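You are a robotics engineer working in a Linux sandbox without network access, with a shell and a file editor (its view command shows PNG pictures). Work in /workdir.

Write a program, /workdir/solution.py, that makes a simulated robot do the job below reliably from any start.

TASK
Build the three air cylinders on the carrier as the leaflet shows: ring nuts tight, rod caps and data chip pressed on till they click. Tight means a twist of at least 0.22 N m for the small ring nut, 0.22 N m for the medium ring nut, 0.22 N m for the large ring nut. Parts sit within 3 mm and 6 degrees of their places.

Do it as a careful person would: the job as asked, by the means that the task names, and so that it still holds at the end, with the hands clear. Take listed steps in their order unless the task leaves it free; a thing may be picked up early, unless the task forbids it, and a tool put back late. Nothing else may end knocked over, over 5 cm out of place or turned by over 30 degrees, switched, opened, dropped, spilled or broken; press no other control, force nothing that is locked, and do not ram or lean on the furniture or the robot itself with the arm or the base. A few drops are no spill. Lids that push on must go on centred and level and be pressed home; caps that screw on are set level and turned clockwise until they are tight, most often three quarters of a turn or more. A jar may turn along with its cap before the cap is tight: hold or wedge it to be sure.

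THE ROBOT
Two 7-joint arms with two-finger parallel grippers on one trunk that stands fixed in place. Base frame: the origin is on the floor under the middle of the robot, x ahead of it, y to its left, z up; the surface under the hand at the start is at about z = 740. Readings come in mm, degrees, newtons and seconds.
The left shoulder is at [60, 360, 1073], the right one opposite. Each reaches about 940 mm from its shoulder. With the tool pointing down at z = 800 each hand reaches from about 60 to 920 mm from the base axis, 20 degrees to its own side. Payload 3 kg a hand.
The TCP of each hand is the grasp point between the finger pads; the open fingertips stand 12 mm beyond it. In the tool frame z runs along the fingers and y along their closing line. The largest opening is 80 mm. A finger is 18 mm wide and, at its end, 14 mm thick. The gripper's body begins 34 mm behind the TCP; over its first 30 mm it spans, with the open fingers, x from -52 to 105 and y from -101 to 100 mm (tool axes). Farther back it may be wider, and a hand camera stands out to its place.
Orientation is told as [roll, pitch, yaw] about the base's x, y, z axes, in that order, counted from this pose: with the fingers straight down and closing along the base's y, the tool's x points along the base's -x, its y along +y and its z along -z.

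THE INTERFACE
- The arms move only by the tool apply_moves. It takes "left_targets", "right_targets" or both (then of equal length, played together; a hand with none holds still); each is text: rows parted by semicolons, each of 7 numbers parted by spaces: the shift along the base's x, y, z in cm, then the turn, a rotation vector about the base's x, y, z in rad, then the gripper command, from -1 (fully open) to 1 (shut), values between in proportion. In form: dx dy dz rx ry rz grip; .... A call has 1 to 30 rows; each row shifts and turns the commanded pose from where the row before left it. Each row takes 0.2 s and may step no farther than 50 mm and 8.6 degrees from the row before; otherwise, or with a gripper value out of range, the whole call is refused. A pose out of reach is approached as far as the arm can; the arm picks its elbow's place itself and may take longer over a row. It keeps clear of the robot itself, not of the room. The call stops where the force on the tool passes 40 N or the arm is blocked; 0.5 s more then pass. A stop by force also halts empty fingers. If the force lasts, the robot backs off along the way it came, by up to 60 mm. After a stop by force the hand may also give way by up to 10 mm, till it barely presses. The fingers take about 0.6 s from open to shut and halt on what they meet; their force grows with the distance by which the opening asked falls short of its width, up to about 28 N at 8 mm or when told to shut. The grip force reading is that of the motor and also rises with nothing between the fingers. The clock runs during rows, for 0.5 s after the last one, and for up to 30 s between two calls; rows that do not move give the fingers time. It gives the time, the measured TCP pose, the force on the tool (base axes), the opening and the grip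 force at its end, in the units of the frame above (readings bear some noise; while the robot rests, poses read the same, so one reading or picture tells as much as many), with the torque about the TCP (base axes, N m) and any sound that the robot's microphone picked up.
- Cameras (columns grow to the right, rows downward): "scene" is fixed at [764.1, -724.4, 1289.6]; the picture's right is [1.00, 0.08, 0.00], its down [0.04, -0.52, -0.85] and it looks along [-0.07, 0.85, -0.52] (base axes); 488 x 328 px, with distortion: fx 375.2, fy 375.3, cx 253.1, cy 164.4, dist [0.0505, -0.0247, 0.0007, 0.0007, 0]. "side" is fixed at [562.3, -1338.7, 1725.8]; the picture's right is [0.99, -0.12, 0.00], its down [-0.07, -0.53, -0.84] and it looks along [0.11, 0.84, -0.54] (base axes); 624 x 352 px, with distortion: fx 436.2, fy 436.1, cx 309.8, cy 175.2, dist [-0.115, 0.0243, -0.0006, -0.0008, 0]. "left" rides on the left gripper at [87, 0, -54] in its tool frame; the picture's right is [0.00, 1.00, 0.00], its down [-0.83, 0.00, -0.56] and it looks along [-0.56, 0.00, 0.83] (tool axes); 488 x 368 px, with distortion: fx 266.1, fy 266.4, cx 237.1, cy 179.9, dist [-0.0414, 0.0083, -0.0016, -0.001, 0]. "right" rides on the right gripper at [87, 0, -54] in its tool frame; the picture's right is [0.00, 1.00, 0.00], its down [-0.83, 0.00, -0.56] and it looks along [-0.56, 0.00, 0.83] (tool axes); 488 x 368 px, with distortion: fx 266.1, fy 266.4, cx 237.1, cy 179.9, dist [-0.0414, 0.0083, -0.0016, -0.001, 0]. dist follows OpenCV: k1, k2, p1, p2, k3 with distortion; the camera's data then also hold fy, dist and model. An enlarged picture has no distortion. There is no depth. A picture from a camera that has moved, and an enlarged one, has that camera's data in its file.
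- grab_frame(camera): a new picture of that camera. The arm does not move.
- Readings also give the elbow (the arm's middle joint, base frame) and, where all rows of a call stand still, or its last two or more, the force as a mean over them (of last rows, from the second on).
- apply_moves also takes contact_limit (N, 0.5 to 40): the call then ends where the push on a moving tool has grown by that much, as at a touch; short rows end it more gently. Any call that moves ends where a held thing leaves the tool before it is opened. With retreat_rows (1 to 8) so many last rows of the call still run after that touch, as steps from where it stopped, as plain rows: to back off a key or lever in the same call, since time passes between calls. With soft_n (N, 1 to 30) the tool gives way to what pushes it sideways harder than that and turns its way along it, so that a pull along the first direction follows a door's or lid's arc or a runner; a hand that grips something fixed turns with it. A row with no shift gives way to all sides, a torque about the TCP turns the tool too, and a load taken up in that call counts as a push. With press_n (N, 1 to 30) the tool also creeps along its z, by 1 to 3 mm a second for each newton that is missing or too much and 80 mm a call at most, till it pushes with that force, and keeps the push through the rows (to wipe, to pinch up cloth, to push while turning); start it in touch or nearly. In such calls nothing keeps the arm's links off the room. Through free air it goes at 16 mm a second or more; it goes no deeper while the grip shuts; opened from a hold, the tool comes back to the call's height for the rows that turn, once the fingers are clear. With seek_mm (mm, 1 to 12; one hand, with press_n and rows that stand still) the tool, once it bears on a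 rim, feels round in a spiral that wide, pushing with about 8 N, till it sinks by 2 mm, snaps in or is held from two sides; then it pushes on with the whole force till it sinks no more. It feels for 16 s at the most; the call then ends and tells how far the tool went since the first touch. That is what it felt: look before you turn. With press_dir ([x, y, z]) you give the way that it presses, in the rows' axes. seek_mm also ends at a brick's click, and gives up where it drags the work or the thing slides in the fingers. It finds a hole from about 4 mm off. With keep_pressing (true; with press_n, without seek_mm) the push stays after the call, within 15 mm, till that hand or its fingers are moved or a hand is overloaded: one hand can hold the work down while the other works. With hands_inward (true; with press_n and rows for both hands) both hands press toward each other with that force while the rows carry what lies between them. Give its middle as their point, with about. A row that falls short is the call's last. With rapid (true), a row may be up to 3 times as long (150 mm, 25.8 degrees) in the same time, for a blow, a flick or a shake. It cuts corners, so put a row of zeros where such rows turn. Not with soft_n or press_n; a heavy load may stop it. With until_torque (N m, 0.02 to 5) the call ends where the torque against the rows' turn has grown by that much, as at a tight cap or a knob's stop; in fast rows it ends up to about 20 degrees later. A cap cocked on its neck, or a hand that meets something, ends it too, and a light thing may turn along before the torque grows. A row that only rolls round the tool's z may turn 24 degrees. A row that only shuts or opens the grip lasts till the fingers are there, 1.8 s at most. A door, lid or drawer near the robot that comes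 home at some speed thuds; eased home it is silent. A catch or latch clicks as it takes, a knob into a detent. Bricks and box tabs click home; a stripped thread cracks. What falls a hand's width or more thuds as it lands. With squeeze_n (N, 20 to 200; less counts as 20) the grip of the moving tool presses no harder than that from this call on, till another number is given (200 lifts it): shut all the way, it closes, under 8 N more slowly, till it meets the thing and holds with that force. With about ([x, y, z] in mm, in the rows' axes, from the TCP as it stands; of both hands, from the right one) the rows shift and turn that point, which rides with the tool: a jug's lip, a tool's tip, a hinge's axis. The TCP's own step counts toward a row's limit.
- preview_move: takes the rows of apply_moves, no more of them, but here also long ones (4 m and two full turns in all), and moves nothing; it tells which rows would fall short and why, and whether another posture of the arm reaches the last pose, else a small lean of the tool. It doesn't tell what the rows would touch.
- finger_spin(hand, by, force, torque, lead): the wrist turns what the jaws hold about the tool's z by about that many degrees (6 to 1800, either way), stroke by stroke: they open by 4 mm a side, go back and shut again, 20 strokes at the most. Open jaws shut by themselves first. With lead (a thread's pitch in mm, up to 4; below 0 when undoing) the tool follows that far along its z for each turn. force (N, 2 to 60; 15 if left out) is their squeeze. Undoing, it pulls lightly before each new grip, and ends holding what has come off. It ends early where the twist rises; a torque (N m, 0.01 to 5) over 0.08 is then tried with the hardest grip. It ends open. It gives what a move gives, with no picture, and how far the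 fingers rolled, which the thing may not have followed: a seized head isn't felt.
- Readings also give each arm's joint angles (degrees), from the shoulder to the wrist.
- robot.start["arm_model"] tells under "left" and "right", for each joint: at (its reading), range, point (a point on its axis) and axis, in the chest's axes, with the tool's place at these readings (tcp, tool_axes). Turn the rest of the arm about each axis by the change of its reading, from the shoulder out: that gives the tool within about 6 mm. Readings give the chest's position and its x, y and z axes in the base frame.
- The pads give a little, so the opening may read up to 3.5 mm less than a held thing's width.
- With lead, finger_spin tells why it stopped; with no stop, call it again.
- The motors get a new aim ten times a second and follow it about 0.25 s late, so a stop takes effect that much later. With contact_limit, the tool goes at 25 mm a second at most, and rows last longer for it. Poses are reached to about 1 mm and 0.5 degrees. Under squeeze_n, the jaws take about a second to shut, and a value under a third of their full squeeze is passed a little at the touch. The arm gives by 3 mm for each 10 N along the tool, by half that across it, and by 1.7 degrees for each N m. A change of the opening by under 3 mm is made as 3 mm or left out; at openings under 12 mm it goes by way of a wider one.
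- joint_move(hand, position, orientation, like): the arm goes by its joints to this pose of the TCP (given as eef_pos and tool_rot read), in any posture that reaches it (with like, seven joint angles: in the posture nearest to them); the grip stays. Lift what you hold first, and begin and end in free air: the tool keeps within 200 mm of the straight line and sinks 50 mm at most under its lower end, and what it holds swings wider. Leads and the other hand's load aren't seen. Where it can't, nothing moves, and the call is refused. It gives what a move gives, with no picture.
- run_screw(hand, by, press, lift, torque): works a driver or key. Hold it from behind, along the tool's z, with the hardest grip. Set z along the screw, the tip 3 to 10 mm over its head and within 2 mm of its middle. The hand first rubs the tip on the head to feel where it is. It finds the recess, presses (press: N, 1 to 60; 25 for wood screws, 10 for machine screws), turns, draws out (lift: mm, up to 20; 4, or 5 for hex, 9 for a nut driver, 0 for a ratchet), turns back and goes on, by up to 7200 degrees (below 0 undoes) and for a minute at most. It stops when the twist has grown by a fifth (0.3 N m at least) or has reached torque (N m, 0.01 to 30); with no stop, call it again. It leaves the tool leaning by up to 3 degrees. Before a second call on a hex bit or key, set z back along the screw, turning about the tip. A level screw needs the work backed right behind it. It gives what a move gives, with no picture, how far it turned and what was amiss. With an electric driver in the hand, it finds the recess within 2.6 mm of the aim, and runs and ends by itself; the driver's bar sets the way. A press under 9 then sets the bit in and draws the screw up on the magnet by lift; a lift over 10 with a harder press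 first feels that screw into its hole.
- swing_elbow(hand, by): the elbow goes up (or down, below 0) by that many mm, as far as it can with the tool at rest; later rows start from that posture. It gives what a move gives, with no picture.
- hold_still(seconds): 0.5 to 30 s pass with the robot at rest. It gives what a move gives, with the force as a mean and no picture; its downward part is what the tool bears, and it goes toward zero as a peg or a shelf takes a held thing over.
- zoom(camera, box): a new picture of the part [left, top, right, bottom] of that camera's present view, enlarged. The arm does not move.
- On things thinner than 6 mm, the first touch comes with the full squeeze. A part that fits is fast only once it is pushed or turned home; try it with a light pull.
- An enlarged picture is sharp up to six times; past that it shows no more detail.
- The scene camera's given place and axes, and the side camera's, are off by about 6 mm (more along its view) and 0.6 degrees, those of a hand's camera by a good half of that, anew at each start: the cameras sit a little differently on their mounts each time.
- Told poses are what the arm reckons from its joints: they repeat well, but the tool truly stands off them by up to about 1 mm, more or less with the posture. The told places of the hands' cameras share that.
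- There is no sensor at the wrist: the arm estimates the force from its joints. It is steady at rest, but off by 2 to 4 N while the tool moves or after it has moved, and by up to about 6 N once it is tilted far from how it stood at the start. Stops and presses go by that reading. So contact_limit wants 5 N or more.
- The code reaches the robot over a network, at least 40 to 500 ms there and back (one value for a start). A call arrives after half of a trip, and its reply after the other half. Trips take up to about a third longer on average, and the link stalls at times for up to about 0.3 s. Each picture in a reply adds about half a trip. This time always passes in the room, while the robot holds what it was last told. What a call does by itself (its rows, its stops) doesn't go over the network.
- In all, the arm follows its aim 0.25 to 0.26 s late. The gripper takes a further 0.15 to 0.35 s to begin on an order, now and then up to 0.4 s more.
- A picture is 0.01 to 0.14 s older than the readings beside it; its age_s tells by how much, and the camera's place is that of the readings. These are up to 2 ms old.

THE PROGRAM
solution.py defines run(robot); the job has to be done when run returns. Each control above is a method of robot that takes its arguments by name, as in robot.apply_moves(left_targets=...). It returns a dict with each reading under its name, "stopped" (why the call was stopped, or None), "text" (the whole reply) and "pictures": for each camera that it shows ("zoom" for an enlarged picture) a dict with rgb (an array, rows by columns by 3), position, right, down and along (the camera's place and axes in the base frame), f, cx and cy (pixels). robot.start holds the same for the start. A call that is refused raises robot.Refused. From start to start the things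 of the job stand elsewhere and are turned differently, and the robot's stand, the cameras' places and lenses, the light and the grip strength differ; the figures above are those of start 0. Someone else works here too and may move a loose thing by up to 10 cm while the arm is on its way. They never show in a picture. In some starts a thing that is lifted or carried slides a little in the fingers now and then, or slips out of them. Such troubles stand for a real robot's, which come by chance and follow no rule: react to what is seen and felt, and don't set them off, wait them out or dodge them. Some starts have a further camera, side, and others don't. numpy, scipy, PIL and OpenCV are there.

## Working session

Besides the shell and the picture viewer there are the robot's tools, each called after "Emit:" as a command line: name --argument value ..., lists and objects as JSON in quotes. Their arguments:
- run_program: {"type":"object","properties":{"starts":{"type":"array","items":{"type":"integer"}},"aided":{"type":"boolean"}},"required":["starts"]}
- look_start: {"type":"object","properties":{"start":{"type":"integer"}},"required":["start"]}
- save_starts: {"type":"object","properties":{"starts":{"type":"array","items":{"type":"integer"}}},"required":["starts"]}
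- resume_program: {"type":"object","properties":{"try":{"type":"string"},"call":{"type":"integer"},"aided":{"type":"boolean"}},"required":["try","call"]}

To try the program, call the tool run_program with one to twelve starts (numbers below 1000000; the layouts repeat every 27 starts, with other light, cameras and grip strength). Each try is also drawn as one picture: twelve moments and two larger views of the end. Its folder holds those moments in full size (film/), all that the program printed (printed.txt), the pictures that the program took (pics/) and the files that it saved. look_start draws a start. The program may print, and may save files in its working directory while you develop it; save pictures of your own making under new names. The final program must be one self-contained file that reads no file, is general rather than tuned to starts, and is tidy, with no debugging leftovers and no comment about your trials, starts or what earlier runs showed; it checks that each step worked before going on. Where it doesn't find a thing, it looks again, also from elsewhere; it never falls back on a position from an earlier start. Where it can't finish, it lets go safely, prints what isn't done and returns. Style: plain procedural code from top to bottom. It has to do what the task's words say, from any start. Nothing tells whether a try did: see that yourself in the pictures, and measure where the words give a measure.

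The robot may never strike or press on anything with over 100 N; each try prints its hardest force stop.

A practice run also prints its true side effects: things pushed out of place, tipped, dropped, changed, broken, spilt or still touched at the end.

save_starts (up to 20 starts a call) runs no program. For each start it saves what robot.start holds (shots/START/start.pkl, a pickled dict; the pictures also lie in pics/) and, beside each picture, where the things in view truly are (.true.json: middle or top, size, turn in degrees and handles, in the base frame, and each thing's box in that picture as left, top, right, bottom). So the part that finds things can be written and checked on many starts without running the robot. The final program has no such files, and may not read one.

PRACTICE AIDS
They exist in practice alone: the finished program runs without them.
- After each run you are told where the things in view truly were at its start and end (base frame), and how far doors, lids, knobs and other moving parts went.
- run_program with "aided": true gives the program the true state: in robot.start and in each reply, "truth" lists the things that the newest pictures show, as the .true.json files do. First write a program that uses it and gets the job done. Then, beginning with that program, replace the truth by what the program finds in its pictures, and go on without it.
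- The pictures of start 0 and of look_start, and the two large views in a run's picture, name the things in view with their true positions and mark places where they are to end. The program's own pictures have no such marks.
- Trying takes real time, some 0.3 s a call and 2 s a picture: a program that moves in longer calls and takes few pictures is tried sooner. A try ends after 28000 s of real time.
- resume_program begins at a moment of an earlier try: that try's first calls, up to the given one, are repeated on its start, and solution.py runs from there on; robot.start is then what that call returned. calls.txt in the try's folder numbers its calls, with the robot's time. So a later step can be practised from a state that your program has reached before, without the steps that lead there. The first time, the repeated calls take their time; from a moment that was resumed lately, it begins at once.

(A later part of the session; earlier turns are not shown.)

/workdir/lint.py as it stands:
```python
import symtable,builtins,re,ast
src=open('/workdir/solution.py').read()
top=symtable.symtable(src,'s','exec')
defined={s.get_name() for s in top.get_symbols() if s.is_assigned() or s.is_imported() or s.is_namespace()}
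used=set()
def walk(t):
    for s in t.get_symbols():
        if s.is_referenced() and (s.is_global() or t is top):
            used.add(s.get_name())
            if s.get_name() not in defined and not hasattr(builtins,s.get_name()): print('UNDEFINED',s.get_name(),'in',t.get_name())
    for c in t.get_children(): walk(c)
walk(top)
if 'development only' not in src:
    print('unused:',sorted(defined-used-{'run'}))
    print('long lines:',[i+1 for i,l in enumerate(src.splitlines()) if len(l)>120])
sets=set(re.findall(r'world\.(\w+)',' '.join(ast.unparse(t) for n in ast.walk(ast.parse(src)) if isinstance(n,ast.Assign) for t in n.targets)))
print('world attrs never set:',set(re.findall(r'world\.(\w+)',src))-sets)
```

View /tmp/m.png

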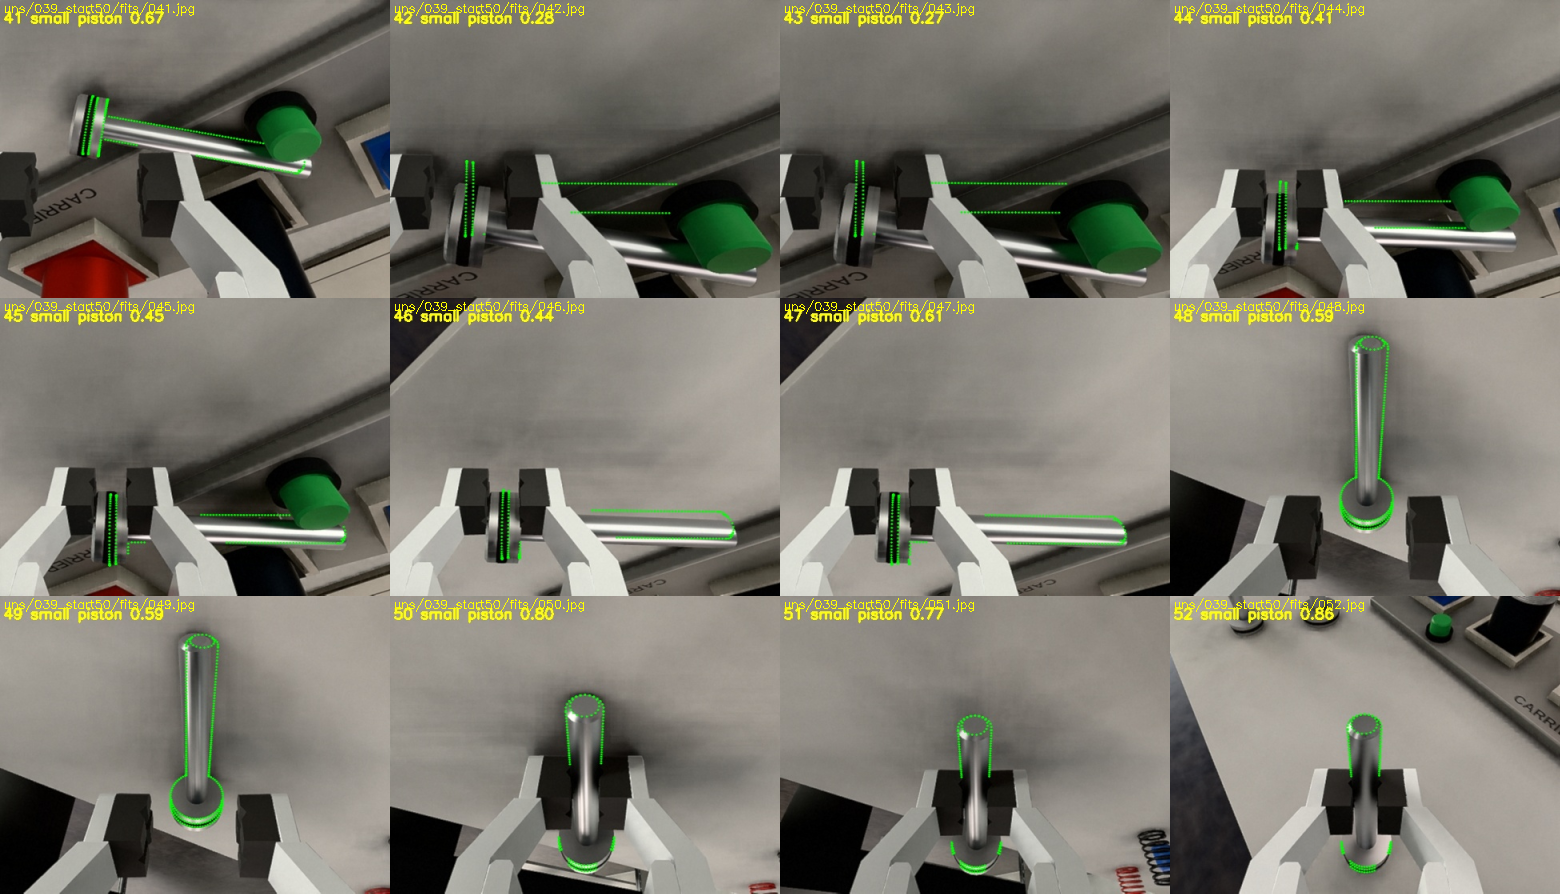

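```bash
cd /workdir && ls && cat mk.sh && wc -l src/*.py && diff -r src bak/src_v4 | head -300
```

```text
__pycache__
bak
calt.py
dev.py
dims.py
dims2.py
drops.py
dv.py
fk1.py
g1.py
g50.py
g51.py
geo.py
hov.py
last.sh
lint.py
map1.py
mc1.py
mc2.py
mc3.py
mc4.py
mk.sh
mont.py
mouth0.pkl
mouth1.pkl
mouth2.pkl
off.py
ov1.py
pics
r50.py
r50b.py
r50c.py
r50d.py
reach1.py
rec1.py
rec2.py
rec3.py
rec4.py
rt1.py
runs
seq1.py
shots
showlog.py
solution.py
spins.py
src
start0
sub.py
sv1.py
sv2.py
t1.py
t7.py
t8.py
tmp
tr.py
tri.py
x1.py
x10.py
x11.py
x12.py
x2.py
x3.py
x4.py
x5.py
x6.py
x7.py
x8.py
x9.py
xd.py
xh.py
xlib.py
xr.py
xr2.py
xs.py
yaw1.py
zf.py
#!/bin/bash
cd /workdir; cat src/*.py "$@" > solution.py; python3 -m py_compile solution.py && wc -l solution.py
python3 lint.py
  244 src/10_head.py
  362 src/20_vision.py
   94 src/30_motion.py
  241 src/40_plan.py
   70 src/45_calib.py
  244 src/47_survey.py
  284 src/50_handle.py
  228 src/60_build.py
   57 src/90_run.py
 1824 total
diff -r src/10_head.py bak/src_v4/10_head.py
75,76c75,76
<     waists: the heights at which it can be taken once it has toppled, the best first. mouth: the
<     radius of the opening under a part whose two ends have much the same outline.
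---
>     waist: the height at which it is taken once it has toppled. mouth: the radius of the opening
>     under a part whose two ends have much the same outline.
80c80
<                            inner=[], tilts=(0, 90, 180), steady=45.0, waists=(8,), mouth=0.0,
---
>                            inner=[], tilts=(0, 90, 180), steady=45.0, waist=8.0, mouth=0.0,
85c85
<         part.tilts, part.steady, part.waists = (0, 91), 26.0, (42, 24)
---
>         part.tilts, part.steady, part.waist = (0, 91), 26.0, 42.0
93c93
<         part.tilts, part.steady, part.waists = (0, 90 + bearing([83, r - rod])), 22.0, (60, 42, 25, 78, 6)
---
>         part.tilts, part.steady, part.waist = (0, 90 + bearing([83, r - rod])), 22.0, 60.0
102c102
<         part.tilts, part.steady, part.waists = (0, 90), 26.0, (20,)
---
>         part.tilts, part.steady, part.waist = (0, 90), 26.0, 20.0
diff -r src/50_handle.py bak/src_v4/50_handle.py
3,17c3,5
< def bites(part):
<     """Where the fingers can shut on a resting part: at what height on it, on what span, and how far off the TCP.
< 
<     One that has toppled can also be pinched endwise, by the rim of its end faces or of a piston's head.
<     """
<     if upright(part):
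<         rows = [(part.hold, part.width, 0, 0, False)]
<     else:
<         rows = [(at, 2 * next(r for r, _, top in part.solid if top > at), 0, 2, False) for at in part.waists]
<         if part.kind == "piston":
<             rows += [(6, 12, side * (part.width / 2 + 10.2), 3, True) for side in (1, -1)]
<         else:
<             rows.append((part.height / 2, part.height, 0, part.width / 2 - 6, True))
<     return [SimpleNamespace(at=at, span=span, offset=np.array([x, 0, z]), endwise=endwise, cost=3 * rank)
<             for rank, (at, span, x, z, endwise) in enumerate(rows)]
---
> def span_of(part):
>     """The diameter that the fingers take on a part, the way it rests."""
>     return part.width if upright(part) else 2 * next(r for r, _, top in part.solid if top > part.waist)
25c13
< def grasp_pose(part, bite, yaw, pitch, short=0.0, aside=0.0, higher=0.0):
---
> def grasp_pose(part, yaw, pitch, short=0.0, aside=0.0, higher=0.0):
28c16
<     point = part.pos + bite.at * axis - tool_axes([0, 0, 0, yaw, pitch]) @ bite.offset
---
>     point = part.pos + part.waist * axis + 2 * UP
32c20
<         point = part.pos + axis * max(bite.at - max(12.2 - tips, 0) - 3 * (abs(slant) > 4), floor + tips)
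---
>         point = part.pos + axis * max(part.hold - max(12.2 - tips, 0) - 3 * (abs(slant) > 4), floor + tips)
38c26
< def grasp_room(hand, part, bite, pose, opening, columns):
---
> def grasp_room(hand, part, pose, opening, columns):
40,42c28,30
<     points = np.vstack([hand_points(hand, pose, width) for width in np.arange(opening, bite.span, -20)])
<     body = ((points - pose[:3]) @ tool_axes(pose))[:, 2] < -33
<     if points[body, 2].min() < world.table + 4:
---
>     points = np.vstack([hand_points(hand, pose, width) for width in np.arange(opening, span_of(part), -20)])
>     body = points[((points - pose[:3]) @ tool_axes(pose))[:, 2] < -33]
>     if body[:, 2].min() < world.table + 4:
44,48c32,34
<     x, y, z = ((points - part.pos) @ part.axes).T
<     widest = np.inf if upright(part) or bite.endwise else bite.span / 2 + 2
<     gaps = [np.max([np.hypot(x, y) - r, bottom - z, z - top], 0)[body | (r > widest)].min()
<             for r, bottom, top in solids_of(part)]
<     return min(clearance(points, columns), min(gaps) + 3)
---
>     x, y, z = ((body - part.pos) @ part.axes).T
>     own = min(np.max([np.hypot(x, y) - r, bottom - z, z - top], 0).min() for r, bottom, top in solids_of(part))
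>     return min(clearance(points, columns), own + 3)
59c45
<     pose[4] *= abs(pose[4]) > 1.2 and abs(lean[1]) < .7
---
>     pose[4] *= abs(pose[4]) > 1.2
82c68
< def squared(part, bite, pose):
---
> def squared(part, pose):
85,87c71,72
<     square = unit(across * (axis @ across) if bite.endwise else axis - across * (axis @ across))
<     rotation = turn(np.degrees(np.cross(axis, square)))
<     pivot = part.pos + axis * (bite.at if bite.endwise else (pose[:3] - part.pos) @ axis)
---
>     rotation = turn(np.degrees(np.cross(axis, unit(axis - across * (axis @ across)))))
>     pivot = part.pos + axis * ((pose[:3] - part.pos) @ axis)
93c78
< def grasp_options(hand, part, bite, pitch):
---
> def grasp_options(hand, part, pitch):
95c80
<     ahead, axis = bearing(part.pos - SHOULDER[hand]), part.axes[:, 2]
---
>     ahead, span, axis = bearing(part.pos - SHOULDER[hand]), span_of(part), part.axes[:, 2]
100c85
<         skew = (np.arccos if bite.endwise else np.arcsin)(min(abs(axis @ about_z(yaw)[:, 1]), 1.0))
---
>         skew = np.arcsin(abs(axis @ about_z(yaw)[:, 1]))
103c88
<         pose = grasp_pose(part, bite, yaw, pitch)
---
>         pose = grasp_pose(part, yaw, pitch)
105c90
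<         cost = strain(hand, grasp_pose(part, bite, yaw, pitch, short)) + (0 if direct else 9) + np.degrees(skew) / 1.5
---
>         cost = strain(hand, grasp_pose(part, yaw, pitch, short)) + (0 if direct else 9) + np.degrees(skew) / 1.5
108,109c93,94
<         left = 0.0 if erect else tilt_left(part, grip_on(squared(part, bite, pose), pose[:3], tool_axes(pose)))
<         width = bite.span / np.cos(skew) + 18 * np.tan(skew)
---
>         left = 0.0 if erect else tilt_left(part, grip_on(squared(part, pose), pose[:3], tool_axes(pose)))
>         width = span / np.cos(skew) + 18 * np.tan(skew)
113,114c98,99
<             yield SimpleNamespace(hand=hand, bite=bite, pose=grasp_pose(part, bite, yaw, pitch, short, aside, higher),
<                                   width=width, opening=min(80.0, width + play + 2 * abs(aside)), direct=direct,
---
>             yield SimpleNamespace(hand=hand, pose=grasp_pose(part, yaw, pitch, short, aside, higher), width=width,
>                                   opening=min(80.0, width + play + 2 * abs(aside)), direct=direct,
116c101
<                                   cost=cost + bite.cost + left / 2 + (16 - play) / 3 + abs(aside) / 4 + higher / 2)
---
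>                                   cost=cost + left / 2 + (16 - play) / 3 + abs(aside) / 4 + higher / 2)
122,123c107
<     options = [option for hand in hands for bite in bites(part) for pitch in pitches
<                for option in grasp_options(hand, part, bite, pitch)]
---
>     options = [option for hand in hands for pitch in pitches for option in grasp_options(hand, part, pitch)]
127c111
<         grasp.room = room = grasp_room(grasp.hand, part, grasp.bite, grasp.pose, grasp.opening, columns)
---
>         grasp.room = room = grasp_room(grasp.hand, part, grasp.pose, grasp.opening, columns)
172c156
<     world.opening[hand], part.bite, part.span = grasp.opening, grasp.bite, grasp.bite.span
---
>     world.opening[hand], part.span = grasp.opening, span_of(part)
186c170
<     gripped = squared(part, part.bite, pose_of(hand))
---
>     gripped = squared(part, pose_of(hand))
227c211
<             room = grasp_room(hand, stand_in, part.bite, pose, part.span + 10, columns) if cost < np.inf else 0.0
---
>             room = grasp_room(hand, stand_in, pose, part.span + 10, columns) if cost < np.inf else 0.0
```

```bash
cd /workdir && cat src/10_head.py src/20_vision.py
```

```text
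"""Builds three air cylinders on their carrier, step by step as the leaflet shows.

The hand cameras are calibrated on the carrier and find every part by its known shape. The left
hand fits the parts; one that it cannot take upright is first set down within its reach.
Lengths are in mm and angles in degrees. A hand's pose is [x, y, z, yaw, pitch]: the fingers always
close along a level line, and a positive pitch points them away from the camera's side.
"""
from copy import copy
from types import SimpleNamespace

import cv2
import numpy as np
from scipy.optimize import least_squares
from scipy.spatial.transform import Rotation

# ---------------------------------------------------------------- the kit and the robot

SIZES = ("small", "medium", "large")
BORE = (12.5, 16.0, 20.0)
ROD = (5.0, 6.0, 8.0)
FOOT_TOP = 10.0
STEPS = ("barrel", "piston", "spring", "guide bush", "ring nut", "rod cap")

# Each colour is a weighting of red, green and blue; EITHER is a step in brightness of any sign.
BLUE, BLACK, RED, BRASS, GREEN, BRIGHT, EITHER = range(7)
WEIGHTS = np.array([[-.7, -.3, 1], [-.34, -.33, -.33], [1, -.5, -.5], [.8, .2, -1], [-.6, 1, -.4],
                    [.34, .33, .33], [.34, .33, .33]], np.float32)

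# The carrier's frame has its origin on the table, under the middle pocket.
POCKETS = np.array([[0, 81.75], [0, 0], [0, -91.75]])
POCKET_HALF = (23.5, 27.0, 31.0)
SOCKET = np.array([-44.87, 41.85])
PLATE_MIDDLE, PLATE_HALF = np.array([-9.0, -8.0]), np.array([54.0, 137.0])
PLATE_TOP, SOCKET_TOP, POCKET_TOP = 12.0, 18.5, 20.4

# The leaflet's frame has its origin at the middle of its lower edge.
LEAFLET_HALF, LEAFLET_LENGTH, LEAFLET_SLOPE = 219.0, 309.0, np.radians(60.4)

SHOULDER = {"left": np.array([60.0, 360, 1073]), "right": np.array([60.0, -360, 1073])}
UPPER_ARM, FOREARM = 327.0, 393.0
SIDE = {"left": 1, "right": -1}
OTHER = {"left": "right", "right": "left"}
LOOKOUTS = (("left", 640, 520, 0), ("left", 740, 420, 20), ("right", 690, -200, -15), ("right", 640, 0, 0),
            ("left", 520, 380, 0), ("right", 520, -240, 0), ("left", 600, 140, 0), ("left", 720, 600, -50),
            ("right", 700, -330, 50), ("left", 740, 250, 50), ("left", 700, 150, -50))
TOOL_DOWN = np.diag([-1.0, 1, -1])
UP = np.array([0.0, 0, 1])

world = SimpleNamespace()


class Trouble(Exception):
    """A step cannot be done."""


class Stuck(Trouble):
    """A part cannot be fitted the way it is held."""


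class Lost(Trouble):
    """A part is not where it should be."""

    def __init__(self, part, how):
        super().__init__(f"the {part.name} {how}")
        self.part = part


def make_part(kind, size):
    """A part's shape in its own frame, which has its origin under the middle of its foot.

    solid: stacked cylinders (radius, bottom, top). rings: (radius, height, colour, inward), with
    the way from the edge into that colour as (outward, upward). sides: (radius, bottom, top,
    colour). width and hold: the diameter that the fingers take, and the TCP's height on the part.
    tilts: the ways it can rest on the table. steady: the tilt from which it tips back onto its foot.
    waists: the heights at which it can be taken once it has toppled, the best first. mouth: the
    radius of the opening under a part whose two ends have much the same outline.
    """
    bore, rod, colour = BORE[size], ROD[size], (BLUE, BLACK, RED)[size]
    part = SimpleNamespace(kind=kind, size=size, name=f"{SIZES[size]} {kind}", colour=colour, foot=0.0,
                           inner=[], tilts=(0, 90, 180), steady=45.0, waists=(8,), mouth=0.0,
                           pos=None, axes=np.eye(3), fitted=False)
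    if kind == "barrel":
        r = bore + 4
        part.foot, part.width, part.hold = bore + 4.9, 2 * r, 57.0
        part.tilts, part.steady, part.waists = (0, 91), 26.0, (42, 24)
        part.solid = [(r - .4, 0, 50), (r, 50, 62)]
        part.rings = []
        part.inner = [(r, 50.4, colour, (0, -1)), (r - .27, 62, EITHER, (-1, 0)), (bore - .1, 60.8, BLACK, (-1, 0))]
        part.sides = [(r - .4, 11, 49, colour), (r + .15, 51, 61, EITHER)]
    elif kind == "piston":
        r = bore - .4
        part.colour, part.width, part.hold = EITHER, 2 * rod, 88.0
        part.tilts, part.steady, part.waists = (0, 90 + bearing([83, r - rod])), 22.0, (60, 42, 25, 78, 6)
        part.solid = [(r, 0, 12), (rod - .08, 12, 94.8), (rod - 1.25, 94.8, 96)]
        part.rings = [(rod - .08, 94.8, EITHER, (-1, -1))]
        part.inner = [(r + .4, 5.6, BLACK, (0, 1)), (r, 7.9, BLACK, (0, -1)), (r + .1, 12.2, EITHER, (-1, 0)),
                      (rod - 1.25, 96, EITHER, (-1, 0))]
        part.sides = [(rod - .08, 14, 94, EITHER)]
    elif kind == "spring":
        r = rod + 4.05
        part.width, part.hold = 2 * r, 33.0
        part.tilts, part.steady, part.waists = (0, 90), 26.0, (20,)
        part.solid = [(r, 2.2, 32.2)]
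        part.rings = [(r, 2.2, colour, (-1, 1)), (r, 32.2, colour, (-1, -1))]
        part.sides = [(r, 3, 31, colour)]
    elif kind == "guide bush":
        r, boss = bore + 3.25, rod + 4.42
        part.colour, part.width, part.hold = BRASS, 2 * boss, 23.0
        part.tilts = (0, 90 + bearing([13, r - boss]), 180)
        part.solid = [(bore - .4, 0, 6), (r, 6, 9), (boss, 9, 22)]
        part.rings = [(r, 6, BRASS, (-1, 1)), (r, 9, BRASS, (-1, -1)), (boss, 22, BRASS, (-1, -1))]
        part.inner = [(rod + .25, 22.1, BLACK, (-1, 0)), (rod + .25, -.1, BLACK, (-1, 0))]
        part.sides = [(boss, 10, 21, BRASS)]
    elif kind == "ring nut":
        r = bore + 8.2
        part.width, part.hold, part.steady, part.mouth = 2 * r + .6, 21.0, 60.0, bore + 4.3
        part.solid = [(r, .5, 16)]
        part.rings = [(r, .5, colour, (-1, 1)), (r, 16, colour, (-1, -1))]
        part.inner = [(rod + 5.6, 16.1, EITHER, (-1, 0)), (part.mouth, .4, EITHER, (-1, 0))]
        part.sides = [(r + .05, 1, 15, colour)]
    elif kind == "rod cap":
        r = rod + 3.96
        part.width, part.hold, part.mouth = 2 * r, 17.0, rod + .25
        part.solid = [(r, 0, 15), (r - 1.8, 15, 17)]
        part.rings = [(r, 0, colour, (-1, 1)), (r, 15, colour, (-1, -1)), (r - 1.8, 17, colour, (-1, -1))]
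        part.sides = [(r, 1, 14, colour)]
    else:
        part.name, part.colour, part.width, part.hold = kind, GREEN, 18.0, 20.5
        part.solid = [(8.93, 1.2, 16), (8.2, 16, 17)]
        part.rings = [(8.93, 1.2, GREEN, (-1, 1)), (8.93, 16, GREEN, (-1, -1)), (8.2, 17, GREEN, (-1, -1))]
        part.sides = [(8.93, 2, 15, GREEN)]
    part.height = part.solid[-1][2]
    part.radius = max(max(r for r, _, _ in part.solid), part.foot * np.sqrt(2))
    return part


def make_fixture(kind, pos, yaw):
    """The carrier or the leaflet."""
    return SimpleNamespace(kind=kind, name=kind, pos=pos, axes=about_z(yaw), height=2 * POCKET_TOP, radius=120.0,
                           fitted=False)


# ---------------------------------------------------------------- geometry

def unit(v):
    return v / (np.linalg.norm(v, axis=-1, keepdims=True) + 1e-12)


def turn(rotvec):
    return Rotation.from_rotvec(rotvec, degrees=True).as_matrix()


def about_z(angle):
    c, s = np.cos(np.radians(angle)), np.sin(np.radians(angle))
    return np.array([[c, -s, 0], [s, c, 0], [0, 0, 1]])


def bearing(v):
    return np.degrees(np.arctan2(v[1], v[0]))


def wrap(angle, period=360.0):
    return (angle + period / 2) % period - period / 2


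def tool_axes(pose):
    return about_z(pose[3]) @ turn([0, -pose[4], 0]) @ TOOL_DOWN


def middle(part):
    return part.pos + part.axes[:, 2] * part.height / 2


def tilt_of(axes):
    return np.degrees(np.arccos(np.clip(axes[2, 2], -1, 1)))


def upright(part):
    """Whether a part stands rather than lies."""
    return tilt_of(part.axes) < 45


def solids_of(part):
    """The part as stacked cylinders, with one round its square foot."""
    return part.solid + ([(part.foot * 1.4, 0, FOOT_TOP)] if part.foot else [])


def underside(part, axes):
    """How far the part reaches below its origin when it is turned so."""
    slant = np.hypot(axes[0, 2], axes[1, 2])
    return max(r * slant - z * axes[2, 2] for r, *ends in part.solid + [(part.foot, 0, 0)] for z in ends)


def resting(part, axes):
    """Where the origin of a part that is turned so lies, seen from the spot on the table under its middle."""
    return np.array([*(-axes[:2, 2] * part.height / 2), underside(part, axes)])


def propped(part):
    """Whether a loose part rests on more than the bare table."""
    aloft = part.pos[2] - underside(part, part.axes) > world.table + 1.5
    return not part.fitted and (aloft or min(abs(tilt_of(part.axes) - tilt) for tilt in part.tilts) > 1)


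def apart(a, b):
    return np.linalg.norm((a - b)[..., :2], axis=-1)


def on_carrier(xy, height):
    return world.carrier.pos + world.carrier.axes @ np.array([xy[0], xy[1], height])


def cuts_box(low, high, a, b):
    """Which of the segments from a to b pass through an upright box."""
    d = np.where(np.abs(b - a) < 1e-9, 1e-9, b - a)
    t0, t1 = (np.asarray(low) - a) / d, (np.asarray(high) - a) / d
    return np.maximum(np.minimum(t0, t1).max(-1), 0) < np.minimum(np.maximum(t0, t1).min(-1), 1)


def cuts_part(part, a, b, grow=0.0):
    """Which of the segments from a to b, in the part's frame, pass through it."""
    a, b = np.broadcast_arrays(a, b)
    d = np.where(np.abs(b - a) < 1e-9, 1e-9, b - a)
    nearest = -(a[..., :2] * d[..., :2]).sum(-1) / (d[..., :2] ** 2).sum(-1)
    hit = np.zeros(a.shape[:-1], bool)
    for r, bottom, top in part.solid:
        t0, t1 = (bottom - grow - a[..., 2]) / d[..., 2], (top + grow - a[..., 2]) / d[..., 2]
        t0, t1 = np.maximum(np.minimum(t0, t1), 0), np.minimum(np.maximum(t0, t1), 1)
        t = np.minimum(np.maximum(nearest, t0), t1)[..., None]
        hit |= (t0 < t1) & (((a[..., :2] + t * d[..., :2]) ** 2).sum(-1) < (r + grow) ** 2)
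    if part.foot:
        half = part.foot + grow
        hit |= cuts_box([-half, -half, .9 - grow], [half, half, FOOT_TOP + grow], a, b)
    return hit


def finger_boxes(opening):
    """Both fingers as boxes (low corner, high corner) in the tool's frame."""
    h = opening / 2
    one = [([-9, h, -6.3], [9, h + 14.5, 12.2]), ([-10, h + 7, -15], [10, h + 21, -6.3]),
           ([-11, h + 11, -22], [11, h + 25, -15]), ([-11, h, -34], [11, h + 27, -22])]
    return one + [([lo[0], -hi[1], lo[2]], [hi[0], -lo[1], hi[2]]) for lo, hi in one]


# ---------------------------------------------------------------- pictures

def make_view(picture, hand):
    """A hand camera's picture together with the hand's state at that moment."""
    view = SimpleNamespace(rgb=picture["rgb"], hand=hand, opening=opening_of(hand), dist=picture.get("dist"),
                           f=np.array([picture["f"], picture.get("fy", picture["f"])]),
                           centre=np.array([picture["cx"], picture["cy"]]) - .5)
    view.tcp, view.tool = tool_of(hand)
    view.eye, view.axes = mounted(view, world.mount[hand])
    return view


def told_mount(picture, hand):
    """The camera's place and rotation vector in the tool's frame, as the robot tells them."""
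    tcp, tool = tool_of(hand)
    axes = np.array([picture["right"], picture["down"], picture["along"]], float)
    return np.concatenate([(picture["position"] - tcp) @ tool,
                           Rotation.from_matrix(tool.T @ axes.T).as_rotvec(degrees=True)])


def mounted(view, mount):
    return view.tcp + view.tool @ mount[:3], (view.tool @ turn(mount[3:6])).T


def project(view, points, camera=None):
    eye, axes = camera or (view.eye, view.axes)
    p = (points - eye) @ axes.T
    xy = p[..., :2] / np.maximum(p[..., 2:], 1.0)
    if view.dist is not None:
        k1, k2, p1, p2, k3 = view.dist
        x, y = np.moveaxis(np.clip(xy, -1.5, 1.5), -1, 0)
        r = x * x + y * y
        g = 1 + r * (k1 + r * (k2 + r * k3))
        xy = np.stack([x * g + 2 * p1 * x * y + p2 * (r + 2 * x * x),
                       y * g + p1 * (r + 2 * y * y) + 2 * p2 * x * y], -1)
    return xy * view.f + view.centre


def in_picture(view, pixels, border=3):
    rows, columns = view.rgb.shape[:2]
    return ((pixels >= border) & (pixels < np.array([columns, rows]) - 1 - border)).all(-1)


def pixels_per_mm(view, point):
    return view.f[0] / max((point - view.eye) @ view.axes[2], 20.0)


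def sample(image, pixels):
    flat = pixels.reshape(-1, 2).astype(np.float32)
    padded = np.pad(flat, ((0, -len(flat) % 1024 or 1024), (0, 0))).reshape(-1, 1024, 2)
    values = cv2.remap(image, padded, None, cv2.INTER_LINEAR, borderMode=cv2.BORDER_REPLICATE)
    return values.reshape(-1, *image.shape[2:])[:len(flat)].reshape(pixels.shape[:-1] + image.shape[2:])


def grab(hand):
    return make_view(world.robot.grab_frame(camera=hand)["pictures"][hand], hand)


def zoom(hand, box):
    reply = world.robot.zoom(camera=hand, box=[int(round(v)) for v in box])
    return make_view(reply["pictures"]["zoom"], hand)


def look_at(hand, point, radius):
    """An enlarged picture of what lies within the radius of a point."""
    whole = make_view(world.lens[hand], hand)
    size = np.array(whole.rgb.shape[1::-1], float)
    half = size * np.clip(radius * pixels_per_mm(whole, point) / size[1], 1 / 11, 1 / 2)
    centre = np.clip(project(whole, point), half, size - half)
    return zoom(hand, [*(centre - half), *(centre + half)])


# ---------------------------------------------------------------- outlines

def edge_rows(points, tangents, inward, colour):
    """Edge samples as rows: point, tangent, the way into the colour, and the colour."""
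    rows = np.empty((len(points), 10))
    rows[:, :3], rows[:, 3:6], rows[:, 6:9], rows[:, 9] = points, tangents, inward, colour
    return rows


def line_edge(a, b, inward, colour, spacing):
    a, b = np.array(a, float), np.array(b, float)
    count = max(2, int(np.linalg.norm(b - a) / spacing))
    return edge_rows(np.linspace(a, b, count), unit(b - a), inward, colour)


def ring_edge(r, z, colour, inward, spacing):
    a = np.linspace(0, 2 * np.pi, max(12, int(2 * np.pi * r / spacing)), endpoint=False)
    out = np.stack([np.cos(a), np.sin(a), 0 * a], 1)
    return edge_rows(r * out + z * UP, np.cross(UP, out), inward[0] * out + inward[1] * UP, colour)


def square_edge(half, z, colour, rise, spacing):
    sides = [about_z(a) for a in (0, 90, 180, 270)]
    return np.vstack([line_edge(s @ [half, 1.5 - half, z], s @ [half, half - 1.5, z], s @ [-1, 0, rise],
                                colour, spacing) for s in sides])


def hidden(view, points, part):
    """Which of a part's points lie behind a finger, the leaflet or another part, as the camera sees them."""
    eye, ends = (view.eye - view.tcp) @ view.tool, (points - view.tcp) @ view.tool
    result = leaflet_gap(points) < -3
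    for low, high in finger_boxes(view.opening):
        result |= cuts_box(np.array(low) - .7, np.array(high) + .7, eye, ends)
    for other in world.parts:
        if other.name != part.name and other.pos is not None:
            result |= cuts_part(other, (view.eye - other.pos) @ other.axes, (points - other.pos) @ other.axes, .4)
    return result


def own_outline(part, eye, spacing):
    """The edges that a part shows to an eye at that place in its frame."""
    contour = [ring_edge(*ring, spacing) for ring in part.rings]
    for r, bottom, top, colour in part.sides:
        spread = np.degrees(np.arccos(min(1.0, r / (np.hypot(eye[0], eye[1]) + 1e-6))))
        for sign in (-1, 1):
            out = about_z(bearing(eye) + sign * spread)[:, 0]
            contour.append(line_edge(r * out + bottom * UP, r * out + top * UP, -out, colour, spacing))
    if part.foot:
        contour += [square_edge(part.foot, z, part.colour, rise, spacing) for z, rise in ((.9, 1), (FOOT_TOP, -1))]
        for x, y in ((1, 1), (1, -1), (-1, 1), (-1, -1)):
            corner = part.foot * np.array([x, y, 0])
            contour.append(line_edge(corner + 1.5 * UP, corner + 9 * UP, [-x, -y, 0], part.colour, spacing))
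    contour = np.vstack(contour)
    ray = unit(contour[:, :3] - eye)
    across = unit(np.cross(contour[:, 3:6], ray))
    beside = contour[:, :3] - .25 * across * np.sign((across * contour[:, 6:9]).sum(1))[:, None]
    contour = contour[~cuts_part(part, eye, beside + 150 * ray)]
    if not part.inner:
        return contour
    inner = np.vstack([ring_edge(*ring, spacing) for ring in part.inner])
    lifted = inner[:, :3] + np.where(inner[:, 2:3] > part.height - 1.5, 1.3, 0) * UP
    return np.vstack([contour, inner[~cuts_part(part, eye, lifted, -.1)]])


def shown_edges(part, eye, spacing):
    if part.kind == "carrier":
        return carrier_outline(eye, 2 * spacing)
    return leaflet_outline(3 * spacing) if part.kind == "leaflet" else own_outline(part, eye, spacing)


def outline(part, pos, axes, view, spacing=1.2):
    """The part's edges that this view can show, in the part's frame."""
    edges = shown_edges(part, (view.eye - pos) @ axes, spacing)
    points = pos + edges[:, :3] @ axes.T
    seen = in_picture(view, project(view, points)) & ~hidden(view, points, part)
    if part.fitted:
        seen &= points[:, 2] > world.table + POCKET_TOP
    return edges[seen]


def leaflet_outline(spacing):
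    """The dark panel and the coloured figures in the leaflet's lowest row, in its frame."""
    corners = np.array([[11, -14, 0], [11, -196, 0], [82, -196, 0], [82, -14, 0]], float)
    edges = [line_edge(a, b, corners.mean(0) - (a + b) / 2, BLACK, 2 * spacing)
             for a, b in zip(corners, np.roll(corners, 1, 0))]
    for up, left, r, colour in ((50, -45, 13, BLUE), (50, -159, 18, RED), (55, 146, 9, BLUE), (50, 67, 11, RED)):
        edges.append(ring_edge(r, 0, colour, (-1, 0), spacing))
        edges[-1][:, :2] += up, left
    edges.append(line_edge([1, -210, 0], [1, 210, 0], [1, 0, 0], BRIGHT, 4 * spacing))
    edges, lean = np.vstack(edges), turn([0, -np.degrees(LEAFLET_SLOPE), 0])
    edges[:, :9] = (edges[:, :9].reshape(-1, 3) @ lean.T).reshape(-1, 9)
    return edges


def carrier_outline(eye, spacing):
    """The pockets' bright rims and the socket's dark outline, in the carrier's frame."""
    edges = []
    for xy, half in zip(POCKETS, POCKET_HALF):
        rim = square_edge(half, POCKET_TOP, BRIGHT, 0, spacing)
        rim[:, :2] += xy
        edges.append(rim)
    ring = ring_edge(12.3, SOCKET_TOP, BLACK, (-1, 0), spacing / 2)
    ring[:, :2] += SOCKET
    return np.vstack(edges + [ring[((eye - ring[:, :3]) * ring[:, 6:9]).sum(1) > 5]])


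# ---------------------------------------------------------------- fitting outlines to pictures

def colour_planes(view, blur, part=None):
    """The picture as one plane per colour; a spring's coils are closed up to a solid shape."""
    planes = cv2.GaussianBlur(view.rgb.astype(np.float32), (0, 0), .8) @ WEIGHTS.T
    if part is not None and part.kind == "spring":
        width = int(4.5 * pixels_per_mm(view, middle(part))) | 1
        disc = cv2.getStructuringElement(cv2.MORPH_ELLIPSE, (width, width))
        planes[..., part.colour] = cv2.morphologyEx(planes[..., part.colour].copy(), cv2.MORPH_CLOSE, disc)
    return cv2.GaussianBlur(planes, (0, 0), blur)


def pick_plane(planes, pixels, colours):
    """Each edge's own colour at its pixels; the edges run along the pixels' first axis."""
    values = np.empty(pixels.shape[:-1], np.float32)
    for colour in np.unique(colours):
        values[colours == colour] = sample(np.ascontiguousarray(planes[..., int(colour)]), pixels[colours == colour])
    return values


def edge_frames(edges, to_pixels):
    """Where the edges fall in the picture, their direction there, and their inward normal."""
    pixels = to_pixels(edges[:, :3])
    along = unit(to_pixels(edges[:, :3] + .1 * edges[:, 3:6]) - pixels)
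    normal = along[:, ::-1] * [1, -1]
    inward = ((to_pixels(edges[:, :3] + .1 * edges[:, 6:9]) - pixels) * normal).sum(1)
    return pixels, along, normal * np.where(inward < 0, -1, 1)[:, None]


def trace_edges(planes, edges, to_pixels, reach):
    """The picture's edge nearest to each model edge, within reach (pixels), and whether there is one."""
    pixels, along, normal = edge_frames(edges, to_pixels)
    steps = np.arange(-reach - 1, reach + 1.01, .5)
    grid = (pixels[:, None, None] + normal[:, None, None] * steps[:, None, None]
            + along[:, None, None] * np.array([-2, 0, 2])[:, None])
    profile = pick_plane(planes, grid, edges[:, 9]).mean(2)
    slope, steps = profile[:, 2:] - profile[:, :-2], steps[1:-1]
    slope = np.where(edges[:, 9:] == EITHER, np.abs(slope), slope)
    grain = np.median(np.abs(planes[::7, 1::7] - planes[::7, :-1:7]), (0, 1))
    floor = np.maximum(1.2, 4 * grain)[edges[:, 9].astype(int), None]
    peak = np.zeros(slope.shape, bool)
    peak[:, 1:-1] = (slope[:, 1:-1] >= slope[:, 2:]) & (slope[:, 1:-1] > slope[:, :-2]) & (slope[:, 1:-1] > floor)
    merit = peak * np.abs(slope) ** .7 * np.exp(-.5 * (steps / (.8 * reach)) ** 2)
    row, k = np.arange(len(edges)), np.clip(merit.argmax(1), 1, len(steps) - 2)
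    a, b, c = slope[row, k - 1], slope[row, k], slope[row, k + 1]
    offset = steps[k] + .25 * np.clip((a - c) / np.minimum(a - 2 * b + c, -1e-6), -1, 1)
    return pixels + normal * offset[:, None], normal, peak[row, k]


def refine(targets, x, prior, spread, reaches):
    """Fits parameters so that model edges fall on the pictures' edges.

    Each target is (planes, pixels per mm, edges_for(x), pixels_for(x, points)). Gives the parameters
    and the share of the model's edges that were found where they belong.
    """
    support = 0.0
    for reach in reaches:
        found, total = [], 0
        for planes, scale, edges_for, pixels_for in targets:
            edges = edges_for(x)
            total += len(edges)
            if len(edges):
                hit, normal, ok = trace_edges(planes, edges, lambda p: pixels_for(x, p), max(2.5, reach * scale))
                found.append((pixels_for, edges[ok, :3], hit[ok], normal[ok] / max(reach * scale / 4, .6)))
        if sum(len(f[1]) for f in found) < 12:
            return x, 0.0

        def misses(y):
            return np.concatenate([((f(y, p) - hit) * normal).sum(1) for f, p, hit, normal in found])

        def residuals(y):
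            m = misses(y)
            return np.concatenate([np.sign(m) * np.sqrt(np.log1p(m * m)) * .4, (y - prior) / spread])

        x = least_squares(residuals, x, diff_step=None, x_scale=np.minimum(spread, 1.0), max_nfev=12).x
        support = (np.abs(misses(x)) < 2.2).sum() / total
    return x, support


def edge_scores(planes, edges, to_pixels, pixel_sets, contrast):
    """How well the edges are borne out at each of several sets of pixels (edges by sets by 2)."""
    normal = edge_frames(edges, to_pixels)[2][:, None]
    slope = (pick_plane(planes, pixel_sets + normal, edges[:, 9])
             - pick_plane(planes, pixel_sets - normal, edges[:, 9])) / contrast
    slope = np.where(edges[:, 9:] == EITHER, np.abs(slope) - .1, np.maximum(slope, 0))
    return (slope / (1 + np.abs(slope))).mean(0)


def fit_part(part, views, spread, frame=None, pivot=None):
    """The part's pose that best explains the views, near its present one: (pos, axes, support).

    spread tells how far it may have shifted along, and turned about, the frame's three axes.
    """
    frame = np.eye(3) if frame is None else frame
    pivot = part.pos if pivot is None else pivot
    spread = np.array(spread, float)

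    def placed(x):
        rotation = turn(frame @ x[3:])
        return pivot + rotation @ (part.pos - pivot) + frame @ x[:3], rotation @ part.axes

    def pixels_in(view):
        def pixels_for(x, points):
            pos, axes = placed(x)
            return project(view, pos + points @ axes.T)
        return pixels_for

    x = np.zeros(6)
    sweep = max(part.radius, part.height / 2 * np.linalg.norm(np.cross(part.axes[:, 2], frame[:, 2])))
    oblique = np.linalg.norm(np.cross(unit(middle(part) - views[0].eye), frame[:, 2]))
    lever = np.array([1, 1, 1 if oblique > .1 else 10] + [57.3 / max(part.height, 25) * 1.5] * 2 + [57.3 / sweep])
    free = max((spread / lever > .5).sum(), 1)
    step = max(.8, (np.prod(np.maximum(4 * spread / lever, 1)) / min(24 ** free, 14000)) ** (1 / free))
    ranges = [np.arange(-int(2 * s / d), int(2 * s / d) + 1) * d for s, d in zip(spread, step * lever)]
    trials = np.stack(np.meshgrid(*ranges), -1).reshape(-1, 6)
    if len(trials) > 1:
        rotations = Rotation.from_rotvec(trials[:, 3:] @ frame.T, degrees=True).as_matrix()
        scores = -.004 * ((trials / spread) ** 2).sum(1)
        for view in views:
            edges = outline(part, part.pos, part.axes, view, 2.5)
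            blur = max(.8, .5 * step * pixels_per_mm(view, middle(part)))
            planes, arms = colour_planes(view, blur, part), part.pos + edges[:, :3] @ part.axes.T - pivot
            for some in np.array_split(np.arange(len(trials)), 1 + len(trials) // 1000) if len(edges) else ():
                points = pivot + np.einsum("tij,ej->eti", rotations[some], arms) + trials[some, :3] @ frame.T
                scores[some] += edge_scores(planes, edges, lambda p: pixels_in(view)(x, p), project(view, points),
                                            25 / (blur + 1)) / len(views)
        x = trials[scores.argmax()]
    targets = [(colour_planes(view, .7, part), pixels_per_mm(view, middle(part)),
                lambda y, view=view: outline(part, *placed(y), view), pixels_in(view)) for view in views]
    x, support = refine(targets, x, np.zeros(6), spread, (1.5 * step, 1.0, .7, .6))
    return (*placed(x), support)


def foot_score(part, axes, view, planes):
    """How well the view bears out a barrel's square foot, were it turned so."""
    def to_pixels(points):
        return project(view, part.pos + points @ axes.T)

    edges = outline(part, part.pos, axes, view)
    edges = edges[edges[:, 2] <= FOOT_TOP]
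    return edge_scores(planes, edges, to_pixels, to_pixels(edges[:, :3])[:, None], 12)[0] if len(edges) > 9 else 0.0


def fit_resting(part, view, shift, free=False):
    """Like fit_part, for a part at rest; only one that is free or propped may rise or tilt."""
    trial, free, lying = copy(part), free or propped(part), abs(part.axes[2, 2]) < .97
    sight = unit(middle(part) - view.eye)
    across = unit(np.cross(view.axes[1], sight))
    frame = np.array([across, np.cross(sight, across), sight]).T if free else None

    def refit(slide, swing):
        spread = (slide, slide, 10, 4, 4, 3) if free else (slide, slide, .01, .01, .01, swing)
        trial.pos, trial.axes, share = fit_part(trial, [view], spread, frame, middle(trial))
        return share

    if part.foot and (free or not lying):
        trial.foot = 0.0
        refit(shift, .01)
        trial.foot, planes, shift = part.foot, colour_planes(view, 2.0), .8
        trial.axes = max((trial.axes @ about_z(roll) for roll in sorted(range(-45, 45, 3), key=abs)),
                         key=lambda axes: foot_score(trial, axes, view, planes))
    support = refit(shift, 4 if lying else 1.5 if part.foot else .01)
    return trial.pos, trial.axes, support


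def mouth_contrast(part, view):
    """How much darker the view is just inside the rim of the part's mouth than just outside it."""
    plane, rim = colour_planes(view, .8)[..., BRIGHT] + 6, ring_edge(part.mouth, 0, EITHER, (1, 0), 1.0)
    inside, outside = (sample(plane, project(view, part.pos + (rim[:, :3] + by * rim[:, 6:9]) @ part.axes.T))
                       for by in (-1.5, 1.0))
    return np.median(np.log(outside / inside))


def tell_ends(part, view):
    """Turns a resting part's pose end for end if the view shows that its mouth is at the other end."""
    facing = unit(view.eye - middle(part)) @ part.axes[:, 2]
    if part.mouth and abs(facing) > .35:
        turned = copy(part)
        turned.pos, turned.axes = part.pos + part.height * part.axes[:, 2], part.axes * [1, -1, -1]
        turned.pos, turned.axes, _ = fit_resting(turned, view, 1.0)
        if mouth_contrast(turned, view) > .2 if facing > 0 else mouth_contrast(part, view) < .1:
            part.pos, part.axes = turned.pos, turned.axes
```

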